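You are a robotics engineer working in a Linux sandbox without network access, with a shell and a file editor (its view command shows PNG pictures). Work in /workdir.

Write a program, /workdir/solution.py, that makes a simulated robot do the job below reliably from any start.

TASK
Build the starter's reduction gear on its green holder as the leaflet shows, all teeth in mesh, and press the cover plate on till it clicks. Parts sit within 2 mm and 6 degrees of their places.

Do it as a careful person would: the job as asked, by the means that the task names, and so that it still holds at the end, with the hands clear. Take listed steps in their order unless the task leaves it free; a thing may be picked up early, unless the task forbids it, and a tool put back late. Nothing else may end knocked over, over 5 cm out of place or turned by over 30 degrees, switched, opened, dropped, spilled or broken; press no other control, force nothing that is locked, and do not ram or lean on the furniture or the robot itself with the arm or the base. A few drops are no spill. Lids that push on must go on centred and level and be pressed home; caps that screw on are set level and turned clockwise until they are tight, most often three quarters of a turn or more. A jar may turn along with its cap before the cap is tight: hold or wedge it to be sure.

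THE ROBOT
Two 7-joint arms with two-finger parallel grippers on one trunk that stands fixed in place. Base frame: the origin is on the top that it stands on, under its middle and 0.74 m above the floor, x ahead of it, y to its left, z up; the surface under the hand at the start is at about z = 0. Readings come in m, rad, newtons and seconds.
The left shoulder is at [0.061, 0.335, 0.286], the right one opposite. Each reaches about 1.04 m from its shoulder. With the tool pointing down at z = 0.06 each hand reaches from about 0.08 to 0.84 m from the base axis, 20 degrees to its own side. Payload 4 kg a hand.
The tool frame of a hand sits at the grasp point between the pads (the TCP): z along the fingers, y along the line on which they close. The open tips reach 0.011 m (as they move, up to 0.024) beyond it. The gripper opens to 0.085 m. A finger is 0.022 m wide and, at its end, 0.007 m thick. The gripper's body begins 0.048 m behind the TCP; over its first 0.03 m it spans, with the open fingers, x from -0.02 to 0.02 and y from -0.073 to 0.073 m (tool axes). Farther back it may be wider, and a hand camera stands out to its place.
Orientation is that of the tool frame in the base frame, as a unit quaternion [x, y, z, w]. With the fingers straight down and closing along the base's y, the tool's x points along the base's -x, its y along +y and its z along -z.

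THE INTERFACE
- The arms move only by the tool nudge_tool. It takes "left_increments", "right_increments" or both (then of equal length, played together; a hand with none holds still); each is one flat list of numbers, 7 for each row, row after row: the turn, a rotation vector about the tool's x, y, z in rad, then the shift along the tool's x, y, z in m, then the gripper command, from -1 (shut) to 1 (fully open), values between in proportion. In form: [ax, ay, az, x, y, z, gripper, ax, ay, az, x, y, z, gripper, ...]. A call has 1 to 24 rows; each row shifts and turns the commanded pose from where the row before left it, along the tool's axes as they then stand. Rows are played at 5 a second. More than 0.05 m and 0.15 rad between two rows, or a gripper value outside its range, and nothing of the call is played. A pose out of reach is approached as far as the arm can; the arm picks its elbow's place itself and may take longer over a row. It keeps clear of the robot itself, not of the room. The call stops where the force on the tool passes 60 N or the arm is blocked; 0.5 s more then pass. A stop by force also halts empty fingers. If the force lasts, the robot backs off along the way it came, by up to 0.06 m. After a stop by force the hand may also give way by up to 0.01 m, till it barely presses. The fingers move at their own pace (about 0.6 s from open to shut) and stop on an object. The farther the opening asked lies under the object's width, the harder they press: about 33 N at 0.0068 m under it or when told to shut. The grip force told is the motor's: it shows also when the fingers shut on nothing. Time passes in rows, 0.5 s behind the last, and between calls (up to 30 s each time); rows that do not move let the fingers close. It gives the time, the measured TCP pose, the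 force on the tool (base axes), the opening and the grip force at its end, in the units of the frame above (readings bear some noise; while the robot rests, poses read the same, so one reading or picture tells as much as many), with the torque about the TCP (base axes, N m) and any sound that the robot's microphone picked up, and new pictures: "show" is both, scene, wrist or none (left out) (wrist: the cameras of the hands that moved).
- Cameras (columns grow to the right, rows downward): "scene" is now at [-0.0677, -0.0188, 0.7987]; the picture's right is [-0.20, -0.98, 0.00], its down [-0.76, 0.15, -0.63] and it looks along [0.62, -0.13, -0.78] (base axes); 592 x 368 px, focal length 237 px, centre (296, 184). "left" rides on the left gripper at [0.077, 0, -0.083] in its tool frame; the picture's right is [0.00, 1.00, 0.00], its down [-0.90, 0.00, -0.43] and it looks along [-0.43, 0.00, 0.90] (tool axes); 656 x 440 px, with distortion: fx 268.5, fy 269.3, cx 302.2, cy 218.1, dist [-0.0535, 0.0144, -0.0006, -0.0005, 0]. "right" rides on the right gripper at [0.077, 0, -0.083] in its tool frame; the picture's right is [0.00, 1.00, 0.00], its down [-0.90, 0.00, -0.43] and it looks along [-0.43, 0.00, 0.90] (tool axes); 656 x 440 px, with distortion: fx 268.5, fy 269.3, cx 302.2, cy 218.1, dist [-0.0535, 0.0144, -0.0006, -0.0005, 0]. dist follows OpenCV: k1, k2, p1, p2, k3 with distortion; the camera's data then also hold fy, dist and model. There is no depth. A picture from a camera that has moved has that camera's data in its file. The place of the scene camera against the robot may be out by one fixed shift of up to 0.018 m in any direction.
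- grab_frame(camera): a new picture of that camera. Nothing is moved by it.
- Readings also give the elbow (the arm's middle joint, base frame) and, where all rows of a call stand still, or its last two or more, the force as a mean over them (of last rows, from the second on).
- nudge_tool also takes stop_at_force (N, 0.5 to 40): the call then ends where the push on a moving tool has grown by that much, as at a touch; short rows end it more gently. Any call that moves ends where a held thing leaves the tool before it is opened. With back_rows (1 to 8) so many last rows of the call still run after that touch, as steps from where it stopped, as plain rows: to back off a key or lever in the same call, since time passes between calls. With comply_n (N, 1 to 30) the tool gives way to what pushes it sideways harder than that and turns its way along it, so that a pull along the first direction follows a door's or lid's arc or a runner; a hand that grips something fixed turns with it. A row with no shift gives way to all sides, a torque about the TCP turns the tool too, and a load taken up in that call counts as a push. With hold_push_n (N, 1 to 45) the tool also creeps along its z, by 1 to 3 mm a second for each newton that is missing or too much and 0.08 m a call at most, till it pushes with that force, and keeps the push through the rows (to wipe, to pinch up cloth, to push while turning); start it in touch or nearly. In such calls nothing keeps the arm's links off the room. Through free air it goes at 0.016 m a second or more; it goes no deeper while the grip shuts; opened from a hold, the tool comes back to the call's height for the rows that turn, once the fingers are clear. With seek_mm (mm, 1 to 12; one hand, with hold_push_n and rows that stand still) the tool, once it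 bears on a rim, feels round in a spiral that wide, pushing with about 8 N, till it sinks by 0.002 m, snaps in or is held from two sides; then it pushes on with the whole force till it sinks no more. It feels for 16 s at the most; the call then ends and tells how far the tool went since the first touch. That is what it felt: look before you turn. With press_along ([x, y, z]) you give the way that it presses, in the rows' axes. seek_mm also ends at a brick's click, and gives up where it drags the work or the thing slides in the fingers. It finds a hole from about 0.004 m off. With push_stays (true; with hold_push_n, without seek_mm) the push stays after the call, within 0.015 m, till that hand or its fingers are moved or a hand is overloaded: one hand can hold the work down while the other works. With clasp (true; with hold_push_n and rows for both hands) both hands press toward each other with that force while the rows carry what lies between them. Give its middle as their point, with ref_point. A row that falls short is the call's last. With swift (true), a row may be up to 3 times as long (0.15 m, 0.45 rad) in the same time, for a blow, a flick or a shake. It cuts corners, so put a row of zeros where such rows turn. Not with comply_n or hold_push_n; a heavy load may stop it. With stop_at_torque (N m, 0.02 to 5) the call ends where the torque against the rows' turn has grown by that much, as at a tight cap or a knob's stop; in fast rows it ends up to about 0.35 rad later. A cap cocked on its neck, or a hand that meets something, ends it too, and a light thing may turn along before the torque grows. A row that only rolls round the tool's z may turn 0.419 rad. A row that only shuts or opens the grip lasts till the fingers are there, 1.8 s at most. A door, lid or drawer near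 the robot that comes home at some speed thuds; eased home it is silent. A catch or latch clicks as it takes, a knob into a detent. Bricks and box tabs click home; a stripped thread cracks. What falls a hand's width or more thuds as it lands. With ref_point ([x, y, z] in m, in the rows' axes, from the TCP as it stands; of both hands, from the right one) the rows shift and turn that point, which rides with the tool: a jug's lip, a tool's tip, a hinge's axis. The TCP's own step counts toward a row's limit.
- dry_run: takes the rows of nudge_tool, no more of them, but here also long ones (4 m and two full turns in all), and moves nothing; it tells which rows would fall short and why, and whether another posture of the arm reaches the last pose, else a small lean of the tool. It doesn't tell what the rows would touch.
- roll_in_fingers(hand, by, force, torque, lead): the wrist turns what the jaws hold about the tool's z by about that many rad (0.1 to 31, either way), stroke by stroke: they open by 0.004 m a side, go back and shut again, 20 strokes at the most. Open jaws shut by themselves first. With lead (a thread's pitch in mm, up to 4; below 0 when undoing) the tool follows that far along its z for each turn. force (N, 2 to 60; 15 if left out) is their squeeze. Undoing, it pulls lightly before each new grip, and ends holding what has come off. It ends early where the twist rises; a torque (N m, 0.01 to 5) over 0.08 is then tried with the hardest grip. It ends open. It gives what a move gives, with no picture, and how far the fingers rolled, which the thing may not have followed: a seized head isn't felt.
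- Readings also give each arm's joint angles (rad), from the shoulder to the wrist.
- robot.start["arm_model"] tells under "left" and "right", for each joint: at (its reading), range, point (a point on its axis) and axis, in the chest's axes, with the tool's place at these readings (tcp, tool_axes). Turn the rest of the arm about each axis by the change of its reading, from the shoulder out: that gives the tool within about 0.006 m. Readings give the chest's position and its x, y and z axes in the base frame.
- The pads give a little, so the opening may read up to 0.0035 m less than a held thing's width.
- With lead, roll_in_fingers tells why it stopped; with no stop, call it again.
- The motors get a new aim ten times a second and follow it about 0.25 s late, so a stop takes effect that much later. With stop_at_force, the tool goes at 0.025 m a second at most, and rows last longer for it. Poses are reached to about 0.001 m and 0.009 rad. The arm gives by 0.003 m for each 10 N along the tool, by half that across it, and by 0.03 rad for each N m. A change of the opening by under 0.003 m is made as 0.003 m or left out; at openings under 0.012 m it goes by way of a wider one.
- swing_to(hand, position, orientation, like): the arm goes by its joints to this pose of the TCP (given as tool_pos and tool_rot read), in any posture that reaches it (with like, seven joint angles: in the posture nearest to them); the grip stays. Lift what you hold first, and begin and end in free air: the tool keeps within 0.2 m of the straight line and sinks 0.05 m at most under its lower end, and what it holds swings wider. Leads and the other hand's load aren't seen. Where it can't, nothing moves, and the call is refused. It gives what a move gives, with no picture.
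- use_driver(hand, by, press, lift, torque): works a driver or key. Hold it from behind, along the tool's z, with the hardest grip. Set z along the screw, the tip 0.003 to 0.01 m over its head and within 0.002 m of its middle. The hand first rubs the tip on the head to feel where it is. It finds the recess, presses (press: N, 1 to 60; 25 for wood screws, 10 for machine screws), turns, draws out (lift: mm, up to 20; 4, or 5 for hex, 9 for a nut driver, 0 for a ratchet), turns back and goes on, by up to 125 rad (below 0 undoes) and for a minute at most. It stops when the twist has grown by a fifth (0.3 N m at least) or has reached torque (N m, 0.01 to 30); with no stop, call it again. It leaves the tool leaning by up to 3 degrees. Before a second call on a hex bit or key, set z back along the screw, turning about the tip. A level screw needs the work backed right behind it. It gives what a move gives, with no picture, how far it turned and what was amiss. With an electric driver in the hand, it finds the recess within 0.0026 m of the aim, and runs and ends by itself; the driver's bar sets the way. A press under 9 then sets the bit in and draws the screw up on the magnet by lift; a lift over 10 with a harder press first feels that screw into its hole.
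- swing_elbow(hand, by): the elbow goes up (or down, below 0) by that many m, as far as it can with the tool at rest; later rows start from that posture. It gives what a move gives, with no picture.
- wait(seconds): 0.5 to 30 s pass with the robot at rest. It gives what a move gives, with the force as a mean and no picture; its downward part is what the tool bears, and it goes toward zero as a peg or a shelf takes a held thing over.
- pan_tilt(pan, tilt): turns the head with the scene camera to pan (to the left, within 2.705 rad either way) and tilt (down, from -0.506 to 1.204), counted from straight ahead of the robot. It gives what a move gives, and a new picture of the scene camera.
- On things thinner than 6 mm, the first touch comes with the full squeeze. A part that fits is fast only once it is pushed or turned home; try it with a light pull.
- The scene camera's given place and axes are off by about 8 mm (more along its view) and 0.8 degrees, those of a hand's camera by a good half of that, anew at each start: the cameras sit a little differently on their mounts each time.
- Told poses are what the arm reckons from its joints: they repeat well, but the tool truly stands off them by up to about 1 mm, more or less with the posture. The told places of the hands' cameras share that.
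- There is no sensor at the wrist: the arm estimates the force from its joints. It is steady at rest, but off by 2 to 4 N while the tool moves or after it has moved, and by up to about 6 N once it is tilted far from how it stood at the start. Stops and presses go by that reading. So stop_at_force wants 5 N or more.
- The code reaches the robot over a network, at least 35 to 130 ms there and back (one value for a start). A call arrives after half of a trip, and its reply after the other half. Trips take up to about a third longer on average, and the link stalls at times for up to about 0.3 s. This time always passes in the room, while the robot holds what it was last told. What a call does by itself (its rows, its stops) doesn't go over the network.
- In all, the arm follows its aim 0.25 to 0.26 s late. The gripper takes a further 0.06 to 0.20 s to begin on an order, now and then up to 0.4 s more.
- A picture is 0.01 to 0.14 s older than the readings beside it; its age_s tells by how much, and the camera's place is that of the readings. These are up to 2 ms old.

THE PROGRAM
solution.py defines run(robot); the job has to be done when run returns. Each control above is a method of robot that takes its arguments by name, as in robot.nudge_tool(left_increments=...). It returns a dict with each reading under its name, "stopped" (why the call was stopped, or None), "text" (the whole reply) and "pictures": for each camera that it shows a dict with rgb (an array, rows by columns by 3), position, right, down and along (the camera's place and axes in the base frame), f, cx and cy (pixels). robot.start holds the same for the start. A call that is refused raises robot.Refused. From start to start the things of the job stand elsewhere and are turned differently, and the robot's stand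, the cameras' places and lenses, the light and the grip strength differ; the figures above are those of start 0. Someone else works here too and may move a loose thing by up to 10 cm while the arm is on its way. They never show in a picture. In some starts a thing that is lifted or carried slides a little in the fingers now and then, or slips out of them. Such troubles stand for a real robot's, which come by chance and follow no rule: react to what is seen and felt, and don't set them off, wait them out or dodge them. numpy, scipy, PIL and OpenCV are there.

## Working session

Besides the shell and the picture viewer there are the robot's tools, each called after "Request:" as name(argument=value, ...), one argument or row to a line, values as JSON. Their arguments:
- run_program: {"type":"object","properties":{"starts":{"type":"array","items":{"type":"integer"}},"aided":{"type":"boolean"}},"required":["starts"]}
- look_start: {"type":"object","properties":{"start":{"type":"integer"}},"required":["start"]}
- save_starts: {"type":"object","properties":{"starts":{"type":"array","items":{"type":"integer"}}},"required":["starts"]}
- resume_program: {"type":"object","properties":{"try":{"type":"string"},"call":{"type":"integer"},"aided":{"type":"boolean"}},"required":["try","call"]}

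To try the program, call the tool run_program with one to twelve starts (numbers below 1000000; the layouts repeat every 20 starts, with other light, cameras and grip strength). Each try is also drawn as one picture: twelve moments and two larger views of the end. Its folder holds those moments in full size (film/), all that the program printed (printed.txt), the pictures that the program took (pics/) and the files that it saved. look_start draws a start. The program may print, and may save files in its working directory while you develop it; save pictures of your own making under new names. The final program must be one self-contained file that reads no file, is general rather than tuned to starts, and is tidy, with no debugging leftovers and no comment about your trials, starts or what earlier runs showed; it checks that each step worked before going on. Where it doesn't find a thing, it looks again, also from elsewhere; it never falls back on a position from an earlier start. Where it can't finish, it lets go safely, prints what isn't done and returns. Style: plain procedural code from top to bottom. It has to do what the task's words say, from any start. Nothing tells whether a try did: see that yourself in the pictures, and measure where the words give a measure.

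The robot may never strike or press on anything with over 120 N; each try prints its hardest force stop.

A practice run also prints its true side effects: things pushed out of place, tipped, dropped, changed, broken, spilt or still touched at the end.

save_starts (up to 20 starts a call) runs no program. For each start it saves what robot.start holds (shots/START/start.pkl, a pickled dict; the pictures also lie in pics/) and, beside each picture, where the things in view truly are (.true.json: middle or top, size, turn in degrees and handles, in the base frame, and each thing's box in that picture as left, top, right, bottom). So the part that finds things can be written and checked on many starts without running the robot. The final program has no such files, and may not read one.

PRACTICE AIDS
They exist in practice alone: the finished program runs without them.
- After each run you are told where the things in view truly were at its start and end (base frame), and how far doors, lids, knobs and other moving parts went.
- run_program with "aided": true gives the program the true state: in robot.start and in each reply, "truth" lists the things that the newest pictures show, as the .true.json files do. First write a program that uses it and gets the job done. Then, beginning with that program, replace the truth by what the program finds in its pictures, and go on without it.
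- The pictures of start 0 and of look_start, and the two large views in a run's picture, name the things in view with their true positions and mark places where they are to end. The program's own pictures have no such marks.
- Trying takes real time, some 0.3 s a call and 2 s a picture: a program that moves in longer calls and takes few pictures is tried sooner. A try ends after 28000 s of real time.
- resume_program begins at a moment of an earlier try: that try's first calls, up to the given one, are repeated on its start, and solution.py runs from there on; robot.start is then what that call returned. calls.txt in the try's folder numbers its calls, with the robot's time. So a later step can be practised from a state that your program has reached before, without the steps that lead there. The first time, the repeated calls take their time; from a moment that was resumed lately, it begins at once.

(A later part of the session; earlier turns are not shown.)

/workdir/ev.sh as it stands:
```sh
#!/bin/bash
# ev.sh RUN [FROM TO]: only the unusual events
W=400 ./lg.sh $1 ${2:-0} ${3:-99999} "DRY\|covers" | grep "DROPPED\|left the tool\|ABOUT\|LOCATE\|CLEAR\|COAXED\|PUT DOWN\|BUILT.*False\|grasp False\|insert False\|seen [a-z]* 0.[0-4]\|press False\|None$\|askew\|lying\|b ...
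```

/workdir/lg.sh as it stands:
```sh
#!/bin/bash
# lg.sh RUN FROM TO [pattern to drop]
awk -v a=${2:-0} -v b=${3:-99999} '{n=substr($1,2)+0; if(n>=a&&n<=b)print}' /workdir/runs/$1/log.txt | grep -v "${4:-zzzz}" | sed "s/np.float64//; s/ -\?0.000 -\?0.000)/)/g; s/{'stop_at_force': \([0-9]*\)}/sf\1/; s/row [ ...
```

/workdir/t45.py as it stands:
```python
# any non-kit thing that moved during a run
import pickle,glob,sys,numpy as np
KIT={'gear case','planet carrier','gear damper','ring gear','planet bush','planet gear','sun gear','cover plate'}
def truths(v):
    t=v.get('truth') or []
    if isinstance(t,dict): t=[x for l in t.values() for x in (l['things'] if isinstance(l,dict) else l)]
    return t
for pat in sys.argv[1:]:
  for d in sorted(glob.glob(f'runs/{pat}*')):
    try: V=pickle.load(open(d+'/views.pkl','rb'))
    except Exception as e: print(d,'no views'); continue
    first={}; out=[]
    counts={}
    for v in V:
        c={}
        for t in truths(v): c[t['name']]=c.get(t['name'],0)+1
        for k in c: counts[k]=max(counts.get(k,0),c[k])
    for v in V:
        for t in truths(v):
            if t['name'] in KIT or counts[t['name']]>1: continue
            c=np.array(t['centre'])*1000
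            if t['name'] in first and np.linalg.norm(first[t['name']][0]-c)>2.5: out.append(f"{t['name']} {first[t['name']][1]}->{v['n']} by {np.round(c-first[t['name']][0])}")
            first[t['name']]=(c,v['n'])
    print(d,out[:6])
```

Request:
run_program(
  starts=[72,92,69,78,98,83,82,67,71,76,79,70],
  aided=true,
)

```text
start 72: the program ran to its end; ended at 1616 s after 939 calls; force stops 0; side effects: none; picture: runs/043_start72/film.png
truly, at the start (base frame, m): gear case middle [0.11, -0.013, 0.022], turned -178.0 degrees; planet carrier middle [0.058, 0.128, 0.04], turned 115.0 degrees; ring gear middle [0.215, 0.251, 0.007], turned -40.0 degrees; sun gear middle [0.383, 0.193, 0.08], turned -91.0 degrees; gear damper middle [-0.017, -0.145, 0.007], turned 128.0 degrees; planet bush middle [0.378, -0.046, 0.006], turned -119.0 degrees; planet gear middle [0.33, 0.07, 0.006], turned -26.0 degrees; gear damper middle [0.331, -0.287, 0.007], turned 136.0 degrees; planet gear middle [0.161, -0.213, 0.006], turned 0.0 degrees; planet bush middle [0.292, -0.341, 0.006], turned 128.0 degrees; planet gear middle [0.17, -0.347, 0.006], turned 44.0 degrees; cover plate middle [0.309, -0.187, 0.007], turned -53.0 degrees; gear leaflet middle [0.53, 0.029, 0.133], turned -89.0 degrees; wooden shaft block middle [0.384, 0.233, 0.032], turned -91.0 degrees; end cover middle [0.362, 0.435, 0.024], turned -100.0 degrees
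truly, at the end (base frame, m): gear case middle [0.264, -0.04, 0.07], turned -90.0 degrees; ring gear middle [0.252, -0.04, 0.085], turned -91.0 degrees; sun gear middle [0.257, -0.04, 0.094], turned -71.0 degrees; gear damper middle [0.278, -0.077, 0.085], turned 120.0 degrees; planet gear middle [0.26, -0.021, 0.083], turned -29.0 degrees; gear damper middle [0.214, -0.04, 0.085], turned 180.0 degrees; gear damper middle [0.279, -0.003, 0.085], turned -120.0 degrees; cover plate middle [0.257, -0.04, 0.099], turned -92.0 degrees; bearing sleeve middle [0.177, 0.625, 0.005], turned -90.0 degrees; large bearing middle [0.247, 0.625, 0.006], turned -90.0 degrees; small bearing middle [0.252, 0.56, 0.004], turned -90.0 degrees; brush box middle [0.25, 0.488, 0.01], turned -75.0 degrees; small rectifier middle [0.364, 0.577, 0.01], turned -80.0 degrees; terminal bush middle [0.197, 0.44, 0.012], turned -90.0 degrees; orange t-shirt middle [0.242, -0.945, 0.002], its own corners (two of the hem, then the upper outer ends) [[0.003, -1.319, 0.002], [0.5, -1.305, 0.002], [0.599, -0.753, 0.001], [-0.125, -0.772, 0.001]], the middle of its top edge [0.234, -0.631, 0.002], 100% lying open; blue regulator middle [0.252, 0.421, 0.01], turned -102.0 degrees
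The gear is built and its cover has clicked on.

start 92: the program ran to its end; ended at 1226 s after 734 calls; force stops 0; side effects: none; picture: runs/043_start92/film.png
truly, at the start (base frame, m): gear case middle [0.11, -0.013, 0.022], turned -178.0 degrees; planet carrier middle [0.058, 0.128, 0.04], turned 115.0 degrees; ring gear middle [0.215, 0.251, 0.007], turned -40.0 degrees; sun gear middle [0.383, 0.193, 0.08], turned -91.0 degrees; planet bush middle [0.378, -0.046, 0.006], turned -119.0 degrees; planet gear middle [0.33, 0.07, 0.006], turned -26.0 degrees; gear damper middle [0.331, -0.287, 0.007], turned 136.0 degrees; planet gear middle [0.161, -0.213, 0.006], turned 0.0 degrees; planet bush middle [0.292, -0.341, 0.006], turned 128.0 degrees; planet gear middle [0.17, -0.347, 0.006], turned 44.0 degrees; cover plate middle [0.309, -0.187, 0.007], turned -53.0 degrees; gear leaflet middle [0.53, 0.029, 0.133], turned -89.0 degrees; wooden shaft block middle [0.384, 0.233, 0.032], turned -91.0 degrees
truly, at the end (base frame, m): gear case middle [0.264, -0.04, 0.07], turned -90.0 degrees; ring gear middle [0.252, -0.04, 0.085], turned -89.0 degrees; sun gear middle [0.257, -0.04, 0.094], turned -63.0 degrees; gear damper middle [0.279, -0.077, 0.085], turned 120.0 degrees; gear damper middle [0.278, -0.002, 0.085], turned -119.0 degrees; planet gear middle [0.272, -0.05, 0.083], turned -6.0 degrees; gear damper middle [0.214, -0.04, 0.085], turned 1.0 degrees; cover plate middle [0.257, -0.04, 0.099], turned -46.0 degrees; bearing sleeve middle [0.177, 0.625, 0.005], turned -90.0 degrees; large bearing middle [0.247, 0.625, 0.006], turned -90.0 degrees; housing nut middle [0.145, 0.565, 0.006], turned -90.0 degrees; small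 bearing middle [0.252, 0.56, 0.004], turned -90.0 degrees; housing nut middle [0.149, 0.52, 0.006], turned -90.0 degrees; brush box middle [0.25, 0.488, 0.01], turned -75.0 degrees; small rectifier middle [0.364, 0.577, 0.01], turned -80.0 degrees; terminal nut middle [0.147, 0.455, 0.005], turned -90.0 degrees
The gear is built and its cover has clicked on.

start 69: the program ran to its end; ended at 1069 s after 651 calls; force stops 0; side effects: none; picture: runs/043_start69/film.png
truly, at the start (base frame, m): gear case middle [0.135, 0.025, 0.022], turned 172.0 degrees; planet carrier middle [0.368, 0.278, 0.043], turned -132.0 degrees; ring gear middle [0.172, 0.255, 0.007], turned -99.0 degrees; sun gear middle [0.337, 0.169, 0.08], turned -97.0 degrees; gear damper middle [0.471, 0.12, 0.007], turned 107.0 degrees; planet bush middle [0.422, 0.125, 0.006], turned -70.0 degrees; planet gear middle [0.264, -0.202, 0.006], turned 70.0 degrees; gear damper middle [0.492, 0.067, 0.007], turned -41.0 degrees; planet bush middle [0.162, -0.339, 0.006], turned 131.0 degrees; planet gear middle [0.414, 0.083, 0.006], turned 58.0 degrees; gear damper middle [0.372, 0.063, 0.007], turned 9.0 degrees; planet bush middle [0.261, -0.158, 0.006], turned -29.0 degrees; planet gear middle [0.228, -0.254, 0.006], turned -142.0 degrees; cover plate middle [0.401, -0.218, 0.007], turned 21.0 degrees; gear leaflet middle [0.626, -0.036, 0.133], turned -89.0 degrees; wooden shaft block middle [0.341, 0.209, 0.032], turned -97.0 degrees
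truly, at the end (base frame, m): gear case middle [0.364, -0.04, 0.07], turned -90.0 degrees; planet carrier middle [0.356, -0.04, 0.051], turned -150.0 degrees; ring gear middle [0.351, -0.04, 0.085], turned -90.0 degrees; sun gear middle [0.356, -0.04, 0.094], turned -105.0 degrees; gear damper middle [0.378, -0.002, 0.085], turned 61.0 degrees; planet bush middle [0.366, -0.023, 0.083], turned -64.0 degrees; planet gear middle [0.337, -0.039, 0.083], turned 75.0 degrees; gear damper middle [0.379, -0.077, 0.085], turned -59.0 degrees; planet bush middle [0.366, -0.056, 0.083], turned 130.0 degrees; planet gear middle [0.366, -0.056, 0.083], turned 46.0 degrees; gear damper middle [0.314, -0.04, 0.085], turned 1.0 degrees; planet bush middle [0.337, -0.039, 0.083], turned -25.0 degrees; planet gear middle [0.366, -0.023, 0.083], turned -147.0 degrees; cover plate middle [0.357, -0.04, 0.099], turned 21.0 degrees; bearing sleeve middle [0.277, 0.625, 0.005], turned -90.0 degrees; large bearing middle [0.347, 0.625, 0.006], turned -90.0 degrees
The gear is built and its cover has clicked on.

start 78: the program ran to its end; ended at 1046 s after 624 calls; force stops 0; side effects: none; picture: runs/043_start78/film.png
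truly, at the start (base frame, m): gear case middle [0.404, 0.206, 0.022], turned 167.0 degrees; planet carrier middle [0.34, 0.434, 0.04], turned 177.0 degrees; ring gear middle [0.613, 0.242, 0.007], turned 40.0 degrees; sun gear middle [0.498, 0.1, 0.08], turned -127.0 degrees; gear damper middle [0.248, 0.208, 0.007], turned -83.0 degrees; planet gear middle [0.292, -0.078, 0.006], turned -142.0 degrees; planet gear middle [0.226, -0.104, 0.006], turned 180.0 degrees; gear damper middle [0.122, -0.181, 0.007], turned 14.0 degrees; planet gear middle [0.406, -0.003, 0.006], turned -55.0 degrees; cover plate middle [-0.025, 0.182, 0.007], turned -122.0 degrees; gear leaflet middle [0.487, -0.119, 0.133], turned -134.0 degrees; wooden shaft block middle [0.522, 0.132, 0.032], turned -127.0 degrees; blue regulator middle [0.617, 0.402, 0.01], turned -147.0 degrees; terminal cap middle [0.535, 0.455, 0.008], turned -135.0 degrees; terminal bush middle [0.592, 0.455, 0.012], turned -135.0 degrees; end cover middle [0.705, 0.334, 0.024], turned -145.0 degrees
truly, at the end (base frame, m): gear case middle [0.3, 0.067, 0.07], turned -135.0 degrees; planet carrier middle [0.294, 0.072, 0.051], turned 168.0 degrees; ring gear middle [0.291, 0.076, 0.085], turned -135.0 degrees; gear damper middle [0.264, 0.103, 0.085], turned -45.0 degrees; planet gear middle [0.281, 0.085, 0.083], turned -142.0 degrees; gear damper middle [0.284, 0.031, 0.085], turned -105.0 degrees; planet bush middle [0.312, 0.078, 0.083], turned 18.0 degrees; planet gear middle [0.313, 0.077, 0.083], turned -178.0 degrees; gear damper middle [0.336, 0.083, 0.085], turned 15.0 degrees; planet bush middle [0.281, 0.085, 0.083], turned -11.0 degrees; planet gear middle [0.29, 0.053, 0.083], turned -57.0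 degrees; cover plate middle [0.295, 0.072, 0.099], turned -123.0 degrees; terminal bush middle [0.592, 0.455, 0.012], turned -135.0 degrees; blue regulator middle [0.617, 0.402, 0.01], turned -147.0 degrees; brush box middle [0.664, 0.451, 0.01], turned -120.0 degrees; gear leaflet middle [0.487, -0.119, 0.133], turned -134.0 degrees
The gear is built and its cover has clicked on.

start 98: the program ran to its end; ended at 962 s after 584 calls; force stops 0; side effects: none; picture: runs/043_start98/film.png
truly, at the start (base frame, m): gear case middle [0.404, 0.206, 0.022], turned 167.0 degrees; planet carrier middle [0.34, 0.434, 0.04], turned 177.0 degrees; ring gear middle [0.613, 0.242, 0.007], turned 40.0 degrees; sun gear middle [0.498, 0.1, 0.08], turned -127.0 degrees; gear damper middle [0.248, 0.208, 0.007], turned -83.0 degrees; planet gear middle [0.292, -0.078, 0.006], turned -142.0 degrees; gear damper middle [0.215, 0.151, 0.007], turned -74.0 degrees; planet bush middle [0.197, -0.171, 0.006], turned 9.0 degrees; planet gear middle [0.226, -0.104, 0.006], turned 180.0 degrees; gear damper middle [0.122, -0.181, 0.007], turned 14.0 degrees; planet bush middle [0.189, 0.184, 0.006], turned -11.0 degrees; planet gear middle [0.406, -0.003, 0.006], turned -55.0 degrees; cover plate middle [-0.025, 0.182, 0.007], turned -122.0 degrees; gear leaflet middle [0.487, -0.119, 0.133], turned -134.0 degrees; wooden shaft block middle [0.522, 0.132, 0.032], turned -127.0 degrees; terminal cap middle [0.535, 0.455, 0.008], turned -135.0 degrees
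truly, at the end (base frame, m): gear case middle [0.3, 0.068, 0.07], turned -135.0 degrees; planet carrier middle [0.295, 0.073, 0.051], turned 169.0 degrees; ring gear middle [0.293, 0.068, 0.085], turned -15.0 degrees; gear damper middle [0.284, 0.032, 0.085], turned -105.0 degrees; planet gear middle [0.291, 0.055, 0.083], turned -141.0 degrees; gear damper middle [0.264, 0.103, 0.085], turned -45.0 degrees; planet bush middle [0.313, 0.079, 0.083], turned 11.0 degrees; planet gear middle [0.281, 0.086, 0.083], turned 163.0 degrees; gear damper middle [0.336, 0.084, 0.085], turned 16.0 degrees; planet bush middle [0.281, 0.085, 0.083], turned -8.0 degrees; planet gear middle [0.313, 0.079, 0.083], turned -57.0 degrees; cover plate middle [0.295, 0.073, 0.099], turned -125.0 degrees; terminal bush middle [0.592, 0.455, 0.012], turned -135.0 degrees; blue regulator middle [0.617, 0.402, 0.01], turned -147.0 degrees; brush box middle [0.664, 0.451, 0.01], turned -120.0 degrees; gear leaflet middle [0.487, -0.119, 0.133], turned -134.0 degrees
The gear is built and its cover has clicked on.

start 83: the program ran to its end; ended at 1061 s after 643 calls; force stops 0; side effects: none; picture: runs/043_start83/film.png
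truly, at the start (base frame, m): gear case middle [0.263, 0.201, 0.022], turned -47.0 degrees; planet carrier middle [0.485, 0.06, 0.04], turned 80.0 degrees; ring gear middle [0.28, 0.367, 0.007], turned -83.0 degrees; sun gear middle [0.473, 0.227, 0.08], turned -82.0 degrees; gear damper middle [0.185, -0.299, 0.007], turned -122.0 degrees; planet bush middle [0.17, 0.016, 0.006], turned -134.0 degrees; planet gear middle [0.263, -0.073, 0.006], turned 106.0 degrees; gear damper middle [0.266, -0.167, 0.007], turned 96.0 degrees; planet bush middle [0.432, 0.096, 0.006], turned 92.0 degrees; planet gear middle [0.382, 0.107, 0.006], turned 179.0 degrees; planet bush middle [0.474, -0.09, 0.006], turned -41.0 degrees; planet gear middle [0.26, 0.021, 0.006], turned -136.0 degrees; cover plate middle [0.397, -0.195, 0.007], turned 132.0 degrees; wooden shaft block middle [0.467, 0.266, 0.032], turned -82.0 degrees; end cover middle [0.462, 0.485, 0.024], turned -100.0 degrees; blue regulator middle [0.352, 0.47, 0.01], turned -102.0 degrees
truly, at the end (base frame, m): gear case middle [0.364, 0.01, 0.07], turned -90.0 degrees; ring gear middle [0.352, 0.01, 0.085], turned -91.0 degrees; sun gear middle [0.358, 0.01, 0.094], turned -89.0 degrees; gear damper middle [0.379, 0.047, 0.085], turned -120.0 degrees; gear damper middle [0.314, 0.01, 0.085], turned 0.0 degrees; gear damper middle [0.378, -0.027, 0.085], turned 120.0 degrees; planet gear middle [0.34, 0.017, 0.083], turned -112.0 degrees; cover plate middle [0.357, 0.01, 0.099], turned 128.0 degrees; bearing sleeve middle [0.277, 0.675, 0.005], turned -90.0 degrees; large bearing middle [0.347, 0.675, 0.006], turned -90.0 degrees; small bearing middle [0.352, 0.61, 0.004], turned -90.0 degrees; brush box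 middle [0.35, 0.538, 0.01], turned -75.0 degrees; terminal bush middle [0.297, 0.49, 0.012], turned -90.0 degrees; orange t-shirt middle [0.342, -0.895, 0.002], its own corners (two of the hem, then the upper outer ends) [[0.103, -1.269, 0.002], [0.6, -1.256, 0.002], [0.699, -0.703, 0.001], [-0.025, -0.722, 0.001]], the middle of its top edge [0.333, -0.582, 0.002], 100% lying open; blue regulator middle [0.352, 0.47, 0.01], turned -102.0 degrees; small rectifier middle [0.464, 0.627, 0.01], turned -80.0 degrees
The gear is built and its cover has clicked on.

start 82: the program ran to its end; ended at 1102 s after 650 calls; force stops 0; side effects: none; picture: runs/043_start82/film.png
truly, at the start (base frame, m): gear case middle [0.2, 0.2, 0.022], turned 123.0 degrees; planet carrier middle [0.432, 0.046, 0.04], turned -109.0 degrees; ring gear middle [0.304, 0.353, 0.007], turned -180.0 degrees; sun gear middle [0.418, 0.166, 0.08], turned -55.0 degrees; planet gear middle [0.054, -0.067, 0.006], turned 136.0 degrees; planet gear middle [0.094, -0.184, 0.006], turned 122.0 degrees; gear damper middle [0.275, 0.103, 0.007], turned -57.0 degrees; planet gear middle [0.309, -0.2, 0.006], turned 85.0 degrees; cover plate middle [0.41, -0.168, 0.007], turned -71.0 degrees; gear leaflet middle [0.581, 0.001, 0.133], turned -89.0 degrees; wooden shaft block middle [0.395, 0.198, 0.032], turned -55.0 degrees
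truly, at the end (base frame, m): gear case middle [0.314, 0.011, 0.07], turned -90.0 degrees; planet carrier middle [0.307, 0.011, 0.051], turned -106.0 degrees; ring gear middle [0.309, 0.015, 0.085], turned 151.0 degrees; sun gear middle [0.307, 0.011, 0.094], turned -36.0 degrees; gear damper middle [0.329, -0.027, 0.085], turned 120.0 degrees; gear damper middle [0.328, 0.048, 0.085], turned -120.0 degrees; gear damper middle [0.264, 0.01, 0.085], turned -180.0 degrees; cover plate middle [0.307, 0.011, 0.099], turned -67.0 degrees; bearing sleeve middle [0.227, 0.675, 0.005], turned -90.0 degrees; large bearing middle [0.297, 0.675, 0.006], turned -90.0 degrees; small bearing middle [0.302, 0.61, 0.004], turned -90.0 degrees; brush box middle [0.3, 0.538, 0.01], turned -75.0 degrees; terminal bush middle [0.247, 0.49, 0.012], turned -90.0 degrees; orange t-shirt middle [0.292, -0.895, 0.002], its own corners (two of the hem, then the upper outer ends) [[0.053, -1.268, 0.002], [0.55, -1.255, 0.002], [0.649, -0.703, 0.001], [-0.075, -0.722, 0.001]], the middle of its top edge [0.284, -0.581, 0.002], 100% lying open; terminal cap middle [0.207, 0.45, 0.008], turned -90.0 degrees; small rectifier middle [0.414, 0.627, 0.01], turned -80.0 degrees
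The gear is built and its cover has clicked on.

start 67: the program ran to its end; ended at 1067 s after 717 calls; force stops 0; side effects: none; picture: runs/043_start67/film.png
truly, at the start (base frame, m): gear case middle [0.302, 0.065, 0.022], turned 95.0 degrees; planet carrier middle [0.176, 0.064, 0.04], turned -45.0 degrees; ring gear middle [0.201, 0.184, 0.007], turned 171.0 degrees; sun gear middle [0.417, 0.105, 0.08], turned -90.0 degrees; gear damper middle [0.438, -0.195, 0.007], turned 33.0 degrees; planet bush middle [0.399, 0.039, 0.006], turned 158.0 degrees; planet gear middle [0.107, -0.114, 0.006], turned 57.0 degrees; gear damper middle [0.205, -0.255, 0.007], turned -163.0 degrees; planet bush middle [0.179, -0.021, 0.006], turned 74.0 degrees; planet gear middle [0.502, -0.34, 0.006], turned 43.0 degrees; gear damper middle [0.311, -0.203, 0.007], turned 110.0 degrees; planet bush middle [0.184, -0.36, 0.006], turned -40.0 degrees; planet gear middle [0.193, -0.127, 0.006], turned -177.0 degrees; cover plate middle [0.372, -0.279, 0.007], turned -97.0 degrees; gear leaflet middle [0.577, -0.055, 0.133], turned -90.0 degrees; wooden shaft block middle [0.417, 0.145, 0.032], turned -90.0 degrees
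truly, at the end (base frame, m): gear case middle [0.314, -0.09, 0.07], turned -90.0 degrees; planet carrier middle [0.308, -0.089, 0.051], turned -47.0 degrees; ring gear middle [0.31, -0.085, 0.085], turned 149.0 degrees; sun gear middle [0.308, -0.089, 0.094], turned -91.0 degrees; gear damper middle [0.329, -0.053, 0.085], turned 60.0 degrees; planet bush middle [0.289, -0.084, 0.083], turned 155.0 degrees; planet gear middle [0.312, -0.108, 0.083], turned 57.0 degrees; gear damper middle [0.265, -0.089, 0.085], turned 180.0 degrees; planet bush middle [0.321, -0.076, 0.083], turned 78.0 degrees; planet gear middle [0.289, -0.084, 0.083], turned 110.0 degrees; gear damper middle [0.328, -0.127, 0.085], turned 119.0 degrees; planet bush middle [0.312, -0.108, 0.083], turned -47.0 degrees; planet gear middle [0.321, -0.077, 0.083], turned 179.0 degrees; cover plate middle [0.307, -0.09, 0.099], turned -96.0 degrees; large bearing middle [0.297, 0.575, 0.006], turned -90.0 degrees; small bearing middle [0.302, 0.51, 0.004], turned -90.0 degrees
The gear is built and its cover has clicked on.

start 71: the program ran to its end; ended at 1273 s after 792 calls; force stops 0; side effects: none; picture: runs/043_start71/film.png
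truly, at the start (base frame, m): gear case middle [0.087, 0.167, 0.022], turned 118.0 degrees; planet carrier middle [0.335, 0.354, 0.04], turned 108.0 degrees; ring gear middle [0.169, 0.029, 0.007], turned -178.0 degrees; sun gear middle [0.302, 0.127, 0.08], turned -90.0 degrees; gear damper middle [0.262, -0.111, 0.007], turned -55.0 degrees; planet bush middle [0.389, -0.247, 0.006], turned 118.0 degrees; planet gear middle [0.439, 0.172, 0.006], turned 41.0 degrees; gear damper middle [0.085, -0.171, 0.007], turned -100.0 degrees; planet bush middle [0.399, -0.126, 0.006], turned 123.0 degrees; planet gear middle [0.407, 0.105, 0.006], turned 127.0 degrees; gear damper middle [0.35, -0.087, 0.007], turned -86.0 degrees; planet bush middle [0.271, -0.19, 0.006], turned 3.0 degrees; planet gear middle [0.434, -0.257, 0.006], turned 29.0 degrees; cover plate middle [0.28, -0.323, 0.007], turned -156.0 degrees; wooden shaft block middle [0.302, 0.167, 0.032], turned -90.0 degrees; gear leaflet middle [0.581, 0.01, 0.133], turned -90.0 degrees
truly, at the end (base frame, m): gear case middle [0.314, 0.01, 0.07], turned -90.0 degrees; cover plate middle [0.307, 0.01, 0.099], turned -152.0 degrees; bearing sleeve middle [0.227, 0.675, 0.005], turned -90.0 degrees; housing nut middle [0.195, 0.615, 0.006], turned -90.0 degrees; large bearing middle [0.297, 0.675, 0.006], turned -90.0 degrees; small bearing middle [0.302, 0.61, 0.004], turned -90.0 degrees; brush box middle [0.3, 0.538, 0.01], turned -75.0 degrees; terminal bush middle [0.247, 0.49, 0.012], turned -90.0 degrees; orange t-shirt middle [0.292, -0.895, 0.002], its own corners (two of the hem, then the upper outer ends) [[0.053, -1.268, 0.002], [0.55, -1.255, 0.002], [0.649, -0.703, 0.001], [-0.075, -0.722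, 0.001]], the middle of its top edge [0.284, -0.581, 0.002], 100% lying open; blue regulator middle [0.297, 0.493, 0.01], turned -95.0 degrees; terminal cap middle [0.207, 0.45, 0.008], turned -90.0 degrees; small rectifier middle [0.414, 0.627, 0.01], turned -80.0 degrees; end cover middle [0.412, 0.485, 0.024], turned -100.0 degrees; alternator leaflet middle [0.58, 0.825, 0.133], turned -90.0 degrees
The gear is built and its cover has clicked on.

start 76: the program ran to its end; ended at 1710 s after 906 calls; force stops 0; side effects: none; picture: runs/043_start76/film.png
truly, at the start (base frame, m): gear case middle [0.216, 0.182, 0.022], turned -152.0 degrees; planet carrier middle [0.448, 0.259, 0.04], turned -76.0 degrees; ring gear middle [0.224, 0.016, 0.007], turned 167.0 degrees; sun gear middle [0.353, 0.154, 0.08], turned -88.0 degrees; gear damper middle [0.282, -0.114, 0.007], turned 127.0 degrees; planet bush middle [0.476, -0.371, 0.006], turned -18.0 degrees; planet gear middle [0.459, 0.105, 0.006], turned -94.0 degrees; gear damper middle [0.316, -0.317, 0.007], turned 83.0 degrees; planet bush middle [0.26, -0.15, 0.006], turned -98.0 degrees; planet gear middle [0.22, -0.158, 0.006], turned 155.0 degrees; gear damper middle [0.499, -0.025, 0.007], turned -72.0 degrees; planet gear middle [0.503, 0.049, 0.006], turned 39.0 degrees; cover plate middle [0.394, -0.166, 0.007], turned -90.0 degrees; gear leaflet middle [0.631, -0.04, 0.133], turned -90.0 degrees; wooden shaft block middle [0.351, 0.194, 0.032], turned -88.0 degrees; end cover middle [0.462, 0.435, 0.024], turned -100.0 degrees
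truly, at the end (base frame, m): gear case middle [0.364, -0.04, 0.07], turned -90.0 degrees; planet carrier middle [0.357, -0.04, 0.051], turned -105.0 degrees; ring gear middle [0.359, -0.044, 0.085], turned 30.0 degrees; sun gear middle [0.357, -0.04, 0.094], turned -41.0 degrees; gear damper middle [0.314, -0.04, 0.085], turned 180.0 degrees; planet bush middle [0.343, -0.053, 0.083], turned -15.0 degrees; planet gear middle [0.343, -0.053, 0.083], turned -106.0 degrees; gear damper middle [0.378, -0.077, 0.085], turned 120.0 degrees; planet bush middle [0.352, -0.022, 0.083], turned -93.0 degrees; planet gear middle [0.375, -0.044, 0.083], turned 152.0 degrees; gear damper middle [0.378, -0.002, 0.085], turned 60.0 degrees; planet bush middle [0.375, -0.044, 0.083], turned -101.0 degrees; planet gear middle [0.352, -0.021, 0.083], turned 52.0 degrees; cover plate middle [0.357, -0.04, 0.099], turned -84.0 degrees; bearing sleeve middle [0.277, 0.625, 0.005], turned -90.0 degrees; large bearing middle [0.347, 0.625, 0.006], turned -90.0 degrees
The gear is built and its cover has clicked on.

start 79: the program ran to its end; ended at 913 s after 558 calls; force stops 0; side effects: none; picture: runs/043_start79/film.png
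truly, at the start (base frame, m): gear case middle [0.242, 0.164, 0.022], turned -30.0 degrees; planet carrier middle [0.467, 0.132, 0.04], turned 39.0 degrees; ring gear middle [0.265, 0.312, 0.007], turned 15.0 degrees; sun gear middle [0.444, 0.221, 0.08], turned -84.0 degrees; gear damper middle [0.386, 0.12, 0.007], turned 160.0 degrees; planet bush middle [0.382, -0.319, 0.006], turned 104.0 degrees; planet gear middle [0.267, -0.081, 0.006], turned 101.0 degrees; gear damper middle [0.316, -0.104, 0.007], turned -140.0 degrees; planet bush middle [0.474, -0.042, 0.006], turned -114.0 degrees; planet gear middle [0.108, -0.034, 0.006], turned -121.0 degrees; gear damper middle [0.395, -0.217, 0.007], turned 127.0 degrees; planet bush middle [0.309, -0.152, 0.006], turned -74.0 degrees; planet gear middle [0.215, -0.021, 0.006], turned 68.0 degrees; cover plate middle [0.43, -0.128, 0.007], turned 146.0 degrees; gear leaflet middle [0.631, 0.01, 0.133], turned -90.0 degrees; wooden shaft block middle [0.439, 0.261, 0.032], turned -84.0 degrees
truly, at the end (base frame, m): gear case middle [0.364, 0.01, 0.07], turned -90.0 degrees; ring gear middle [0.36, 0.006, 0.085], turned 30.0 degrees; sun gear middle [0.357, 0.01, 0.094], turned -86.0 degrees; gear damper middle [0.314, 0.01, 0.085], turned -180.0 degrees; gear damper middle [0.379, -0.027, 0.085], turned -60.0 degrees; gear damper middle [0.379, 0.047, 0.085], turned 60.0 degrees; cover plate middle [0.357, 0.01, 0.099], turned 141.0 degrees; bearing sleeve middle [0.277, 0.675, 0.005], turned -90.0 degrees; large bearing middle [0.347, 0.675, 0.006], turned -90.0 degrees; small bearing middle [0.352, 0.61, 0.004], turned -90.0 degrees; terminal nut middle [0.247, 0.505, 0.005], turned -90.0 degrees;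 brush box middle [0.35, 0.538, 0.01], turned -75.0 degrees; terminal bush middle [0.297, 0.49, 0.012], turned -90.0 degrees; orange t-shirt middle [0.342, -0.895, 0.002], its own corners (two of the hem, then the upper outer ends) [[0.103, -1.268, 0.002], [0.6, -1.255, 0.002], [0.699, -0.703, 0.001], [-0.025, -0.722, 0.001]], the middle of its top edge [0.334, -0.581, 0.002], 100% lying open; terminal cap middle [0.257, 0.45, 0.008], turned -90.0 degrees; blue regulator middle [0.352, 0.471, 0.01], turned -102.0 degrees
The gear is built and its cover has clicked on.

start 70: the program ran to its end; ended at 1218 s after 725 calls; force stops 0; side effects: none; picture: runs/043_start70/film.png
truly, at the start (base frame, m): gear case middle [0.254, 0.086, 0.022], turned 68.0 degrees; planet carrier middle [0.101, 0.14, 0.04], turned -164.0 degrees; ring gear middle [0.228, 0.221, 0.007], turned -164.0 degrees; sun gear middle [0.483, 0.155, 0.08], turned -90.0 degrees; gear damper middle [0.412, 0.082, 0.007], turned -131.0 degrees; planet bush middle [0.247, -0.131, 0.006], turned -76.0 degrees; planet gear middle [0.359, 0.067, 0.006], turned -28.0 degrees; gear damper middle [0.366, -0.192, 0.007], turned -175.0 degrees; planet gear middle [0.209, -0.391, 0.006], turned 49.0 degrees; gear damper middle [0.339, -0.134, 0.007], turned 84.0 degrees; planet bush middle [0.277, -0.343, 0.006], turned 114.0 degrees; planet gear middle [0.248, -0.243, 0.006], turned 172.0 degrees; cover plate middle [0.374, -0.29, 0.007], turned -72.0 degrees; gear leaflet middle [0.631, -0.04, 0.133], turned -90.0 degrees; wooden shaft block middle [0.483, 0.195, 0.032], turned -90.0 degrees
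truly, at the end (base frame, m): gear case middle [0.364, -0.04, 0.07], turned -90.0 degrees; planet carrier middle [0.357, -0.04, 0.051], turned -152.0 degrees; ring gear middle [0.36, -0.035, 0.085], turned 151.0 degrees; sun gear middle [0.358, -0.04, 0.094], turned -78.0 degrees; gear damper middle [0.378, -0.002, 0.085], turned -119.0 degrees; planet bush middle [0.368, -0.024, 0.083], turned -74.0 degrees; planet gear middle [0.366, -0.057, 0.083], turned -26.0 degrees; gear damper middle [0.314, -0.04, 0.085], turned -179.0 degrees; planet bush middle [0.339, -0.039, 0.083], turned -7.0 degrees; planet gear middle [0.338, -0.039, 0.083], turned 36.0 degrees; gear damper middle [0.379, -0.077, 0.085], turned 120.0 degrees; planet bush middle [0.366, -0.056, 0.083], turned 144.0 degrees; planet gear middle [0.368, -0.024, 0.083], turned 179.0 degrees; cover plate middle [0.357, -0.04, 0.099], turned -73.0 degrees; bearing sleeve middle [0.277, 0.625, 0.005], turned -90.0 degrees; large bearing middle [0.347, 0.625, 0.006], turned -90.0 degrees
The gear is built and its cover has clicked on.
```

```bash
cd /workdir && cp -r src src_043 && python t45.py 043 && for d in runs/043*; do echo "$d hands $(grep -m1 STOCK $d/log.txt | grep -o "left\|right" | wc -l) drops $(grep -c DROPPED $d/log.txt) slips $(grep -c 'left the tool' $d/log.txt) swings $(grep -c swing_to $d/joints.txt) stocks $(grep -c STOCK $d/log.txt) notgrasped $(grep -c 'grasp False' $d/log.txt) insertF $(grep -c 'insert False' $d/log.txt) pressF $(grep -c 'press False' $d/log.txt) coax $(grep -c COAXED $d/log.txt)"; done
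```

```text
runs/043_start67 []
runs/043_start69 []
runs/043_start70 []
runs/043_start71 ['blue regulator 99->147 by [-5. 22.  0.]']
runs/043_start72 []
runs/043_start76 []
runs/043_start78 []
runs/043_start79 []
runs/043_start82 []
runs/043_start83 []
runs/043_start92 []
runs/043_start98 []
runs/043_start67 hands 2 drops 3 slips 0 swings 1 stocks 1 notgrasped 0 insertF 0 pressF 0 coax 0
runs/043_start69 hands 2 drops 4 slips 0 swings 0 stocks 1 notgrasped 0 insertF 1 pressF 0 coax 0
runs/043_start70 hands 2 drops 4 slips 0 swings 0 stocks 1 notgrasped 0 insertF 0 pressF 0 coax 0
runs/043_start71 hands 2 drops 5 slips 1 swings 0 stocks 2 notgrasped 3 insertF 0 pressF 0 coax 0
runs/043_start72 hands 2 drops 7 slips 1 swings 1 stocks 1 notgrasped 0 insertF 0 pressF 0 coax 0
runs/043_start76 hands 2 drops 8 slips 1 swings 0 stocks 1 notgrasped 1 insertF 0 pressF 0 coax 0
runs/043_start78 hands 2 drops 4 slips 0 swings 0 stocks 1 notgrasped 1 insertF 0 pressF 0 coax 0
runs/043_start79 hands 2 drops 1 slips 0 swings 0 stocks 1 notgrasped 0 insertF 0 pressF 0 coax 0
runs/043_start82 hands 2 drops 3 slips 0 swings 0 stocks 1 notgrasped 0 insertF 0 pressF 0 coax 0
runs/043_start83 hands 2 drops 3 slips 0 swings 0 stocks 2 notgrasped 1 insertF 0 pressF 0 coax 0
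runs/043_start92 hands 2 drops 3 slips 0 swings 1 stocks 2 notgrasped 1 insertF 0 pressF 0 coax 0
runs/043_start98 hands 2 drops 3 slips 1 swings 1 stocks 1 notgrasped 0 insertF 0 pressF 0 coax 0
```

```bash
cd /workdir && for s in 72 76 71; do echo "== $s"; W=130 ./ev.sh 043_start$s | grep -v "revisit.*-> (\|choose damper-lying (\|choose carrier-lying (\|CLEAR False" | head -45; done
```

```text
== 72
[75] DROPPED case seat (173 -40 167 | -2.603) w 0.0
[83] LOCATE case 0.13 [172.69 -71.56 59.59] tilt 100 TRUE []
[89] ABOUT (173 -40 167 | -2.603) case(146,-66)0.86 suspects (488,231)0.48
[176] DROPPED damper seat (216 -74 143 | 1.681) w 0.0
[189] LOCATE damper 0.16 [235.24 -16.99 72.71] tilt 146 TRUE []
[194] ABOUT (216 -74 143 | 1.681) damper(-15,-145)0.80 damper(334,-287)0.74 damper(161,392)0.58 damper(325,-277)0.87 damper(223,-1
[278] DROPPED damper seat (277 -2 142 | 2.620) w 0.0
[286] LOCATE damper 0.57 [261.67 -46.44 80.94] tilt 94 TRUE [([0.279, -0.078, 0.085], 0), ([0.214, -0.041, 0.085], 0), ([0.262, -0
[287] choose damper-askew (left, (264 -49 104 | 2.652 0.042 -0.072), 1, (14.2), np.float64(23.4), deep 5.0)
[303] PUT DOWN [ 69.51 -142.74 13.53]
[309] ABOUT (69 -142 13 | ) damper(161,392)0.58 damper(75,-146)0.84 suspects (40,100)0.61 (-0,100)0.59 (15,-303)0.44
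[316] LOCATE damper 0.22 [217.51 -43.26 81.16] tilt 103 TRUE [([0.279, -0.078, 0.085], 0), ([0.214, -0.041, 0.085], 0)]
[321] ABOUT (277 -2 142 | 2.620) damper(161,392)0.58 damper(74,-148)0.86 suspects (40,100)0.61 (-0,100)0.59 (15,-303)0.44
[326] choose damper-blank (left, (83 -153 29 | 2.577 -0.800 0.000), 2, 15.2, 27.2, deep 6.5)
[343] PUT DOWN None
[365] PUT DOWN None
[387] PUT DOWN None
[439] DROPPED ring seat (247 46 135 | -2.891) w 62.4
[451] LOCATE ring 0.05 [253.47 23.62 123.74] tilt 55 TRUE []
[456] ABOUT (247 46 135 | -2.891) ring(240,126)0.89 suspects (508,246)0.66
[595] DROPPED planet grasp (330 70 38 | 1.275) w 16.0
[603] LOCATE planet 0.17 [242.61 -29 77.18] tilt 56 TRUE []
[608] ABOUT (330 70 38 | 1.275) planet(162,-210)0.91 planet(173,-347)0.52 planet(330,70)0.87 suspects (463,238)0.56
[719] PUT DOWN None
[769] DROPPED sun seat (340 115 160 | 2.431) w 3.2
[776] ABOUT (340 115 160 | 2.431) sun(383,193)0.72 sun(272,326)0.62 suspects (463,242)0.85 (498,270)0.58 (576,302)0.56
[824] DROPPED cover seat (256 -40 154 | 2.067) w 24.0
[832] LOCATE cover 0.09 [282.89 -95.39 84.94] tilt 107 TRUE []
[837] ABOUT (256 -40 154 | 2.067) cover(287,-124)0.64 suspects 
[866] play move l (257 -40 129 | 1.719) w 17 SLIP
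[868] seen cover 0.16
[876] LOCATE cover 0.64 [258.88 -42.24 97.39] tilt 1 TRUE [([0.259, -0.042, 0.099], 0)]
[877] choose cover-askew (left, (260 -41 117 | 3.731 -0.017 0.009), 1, (32.0), np.float64(45.9), deep 9.1)
[893] PUT DOWN [ 173.52 -213.55 2.65]
[898] ABOUT (173 -213 2 | ) cover(173,-213)0.80 suspects 
[904] LOCATE cover 0.06 [ 226.48 -131.95 100 ] tilt 64 TRUE []
[909] ABOUT (251 10 135 | 1.719) cover(173,-214)0.89 suspects 
== 76
[72] DROPPED case grasp (220 151 65 | -2.957) w 8.1
[114] DROPPED carrier seat (422 173 189 | 3.094) w 44.1
[121] ABOUT (422 173 189 | 3.094) carrier(448,258)0.88 suspects 
[236] DROPPED damper seat (420 -10 143 | 1.795) w 0.0
[247] LOCATE damper 0.16 [352.73 -10.41 84.14] tilt 135 TRUE [([0.314, -0.04, 0.085], 0), ([0.378, -0.077, 0.085], 0), ([0.426, -0
[254] ABOUT (420 -10 143 | 1.795) damper(256,400)0.58 damper(427,-11)0.75 damper(389,175)0.60 suspects 
[254] choose damper None
[256] choose damper None
[265] LOCATE damper 0.61 [425.67 -11.85 13 ] tilt 4 TRUE [([0.378, -0.077, 0.085], 0), ([0.426, -0.012, 0.015], 0)]
[266] choose damper-askew (left, (436 -9 36 | 3.205 -0.305 0.072), 1, (16.2), np.float64(24.4), deep 5.9)
[276] play move l (250 -181 140 | 3.157 -0.295 0.018) w 9 SLIP
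[280] PUT DOWN [ 238.83 -182.47 114.99]
[286] ABOUT (238 -182 115 | ) damper(256,400)0.58 damper(389,175)0.60 damper-lying(273,-136)0.82 suspects 
[309] PUT DOWN None
[334] PUT DOWN None
[378] DROPPED ring seat (357 -39 134 | 1.044) w 62.3
[386] LOCATE ring 0.05 [297.24 -15.49 114.67] tilt 56 TRUE []
[391] ABOUT (357 -39 134 | 1.044) ring(176,13)0.79 suspects 
[401] grasp False w 82 None
[402] choose ring-askew (left, (203 -5 29 | 4.541 0.976 0.000), 1, (6.3), np.float64(18.4), deep 4.4)
[419] PUT DOWN [199.25 100.15 34.48]
[425] ABOUT (199 100 34 | ) suspects (219,88)0.73
[434] LOCATE ring 0.64 [216.01 90 34.73] tilt 90 TRUE [([0.215, 0.094, 0.032], 90)]
[435] choose ring-askew (right, (216 88 84 | -1.328 0.135 -0.006), 1, (14.0), np.float64(26.7), deep 8.5)
[452] PUT DOWN [201 241.73 24.99]
[458] ABOUT (201 241 25 | ) ring(200,222)0.88 suspects 
[501] DROPPED bush grasp (260 -148 101 | -3.144) w 3.5
[508] ABOUT (260 -148 101 | -3.144) bush(477,-370)0.87 bush(181,-94)0.97 bush(260,-149)0.93 suspects 
[552] DROPPED bush grasp (260 -149 101 | -2.447) w 3.5
[559] ABOUT (260 -149 101 | -2.447) bush(477,-370)0.87 bush(260,-149)0.90 bush-lying(350,137)0.49 suspects 
[704] DROPPED planet seat (412 41 141 | 2.253) w 15.9
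[712] LOCATE planet 0.17 [349.39 -27.05 84.63] tilt 78 TRUE [([0.375, -0.044, 0.083], 0), ([0.351, -0.022, 0.083], 0)]
[717] ABOUT (412 41 141 | 2.253) planet(459,105)0.88 suspects 
[761] DROPPED sun seat (355 37 161 | 1.449) w 3.2
[769] LOCATE sun 0.19 [353.36 -37.53 99.65] tilt 1 TRUE []
[774] ABOUT (355 37 161 | 1.449) sun-lying(361,76)0.52 suspects 
[775] choose sun-lying (left, (362 67 26 | 1.763), 2, 11.7, 23.7, deep 5.0)
[777] revisit sun-lying (361 76 -1 | 4.904) -> None
[782] ABOUT (361 76 -1 | 4.904) sun-lying(361,77)0.55 suspects 
[783] choose sun-lying (left, (361 68 26 | 1.720), 2, 11.7, 23.7, deep 5.0)
[785] revisit sun-lying (360 76 -1 | 4.862) -> None
[790] ABOUT (360 76 -1 | 4.862) suspects (361,82)0.53
[801] LOCATE sun 0.50 [359.81 76.68 5.81] tilt 100 TRUE [([0.36, 0.076, 0.008], 96)]
[802] choose sun-askew (right, (360 69 28 | -1.459 -0.216 0.008), 1, (11.7), np.float64(21.7), deep 3.5)
[818] PUT DOWN [166.09 66.23 13.39]
== 71
[106] DROPPED carrier seat (328 268 189 | 3.451) w 43.2
[113] ABOUT (328 268 189 | 3.451) suspects (261,438)0.54
[119] LOCATE carrier 0.51 [254.04 419 16.82] tilt 72 TRUE [([0.254, 0.419, 0.018], 71)]
[120] choose carrier-askew (left, (270 443 34 | 3.631 -0.714 0.426), 1, (51.6), np.float64(64.9), deep 10.7)
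[126] grasp False w 65 None
[171] STOCK False
[171] carrier-lying(262,419)0.62 ring(170,24)0.89 sun(302,127)0.77 cover(280,-324)0.83 bush(388,-247)0.96 bush(399,-125)0.85 bush(
[183] grasp False w 64 None
[264] DROPPED damper seat (155 -130 142 | 3.174) w 0.0
[272] ABOUT (155 -130 142 | 3.174) damper(260,-110)0.88 damper(86,-170)0.88 suspects 
[348] DROPPED ring seat (237 16 134 | 1.324) w 62.9
[356] LOCATE ring 0.05 [292.84 34.98 82.81] tilt 104 TRUE []
[361] ABOUT (237 16 134 | 1.324) ring(169,23)0.92 suspects 
[437] grasp False w 23 None
[455] DROPPED bush grasp (270 -189 121 | 3.140) w 3.2
[463] ABOUT (270 -189 121 | 3.140) bush(266,-209)0.98 bush(458,-87)0.74 suspects 
[540] DROPPED planet seat (352 39 140 | 2.609) w 15.9
[548] LOCATE planet 0.14 [269.42 13.89 79.83] tilt 88 TRUE []
[553] ABOUT (352 39 140 | 2.609) planet(433,-257)0.98 planet(438,171)0.98 planet(411,113)0.80 planet(359,-2)0.52 suspects 
[745] play move l (300 -62 155 | 3.230 -0.000 0.010) w 23 SLIP
[757] LOCATE cover 0.11 [296.58 -52.73 64.83] tilt 64 TRUE []
[762] ABOUT (300 -62 155 | 3.230 -0.000 0.010) cover(297,-107)0.83 suspects 
```

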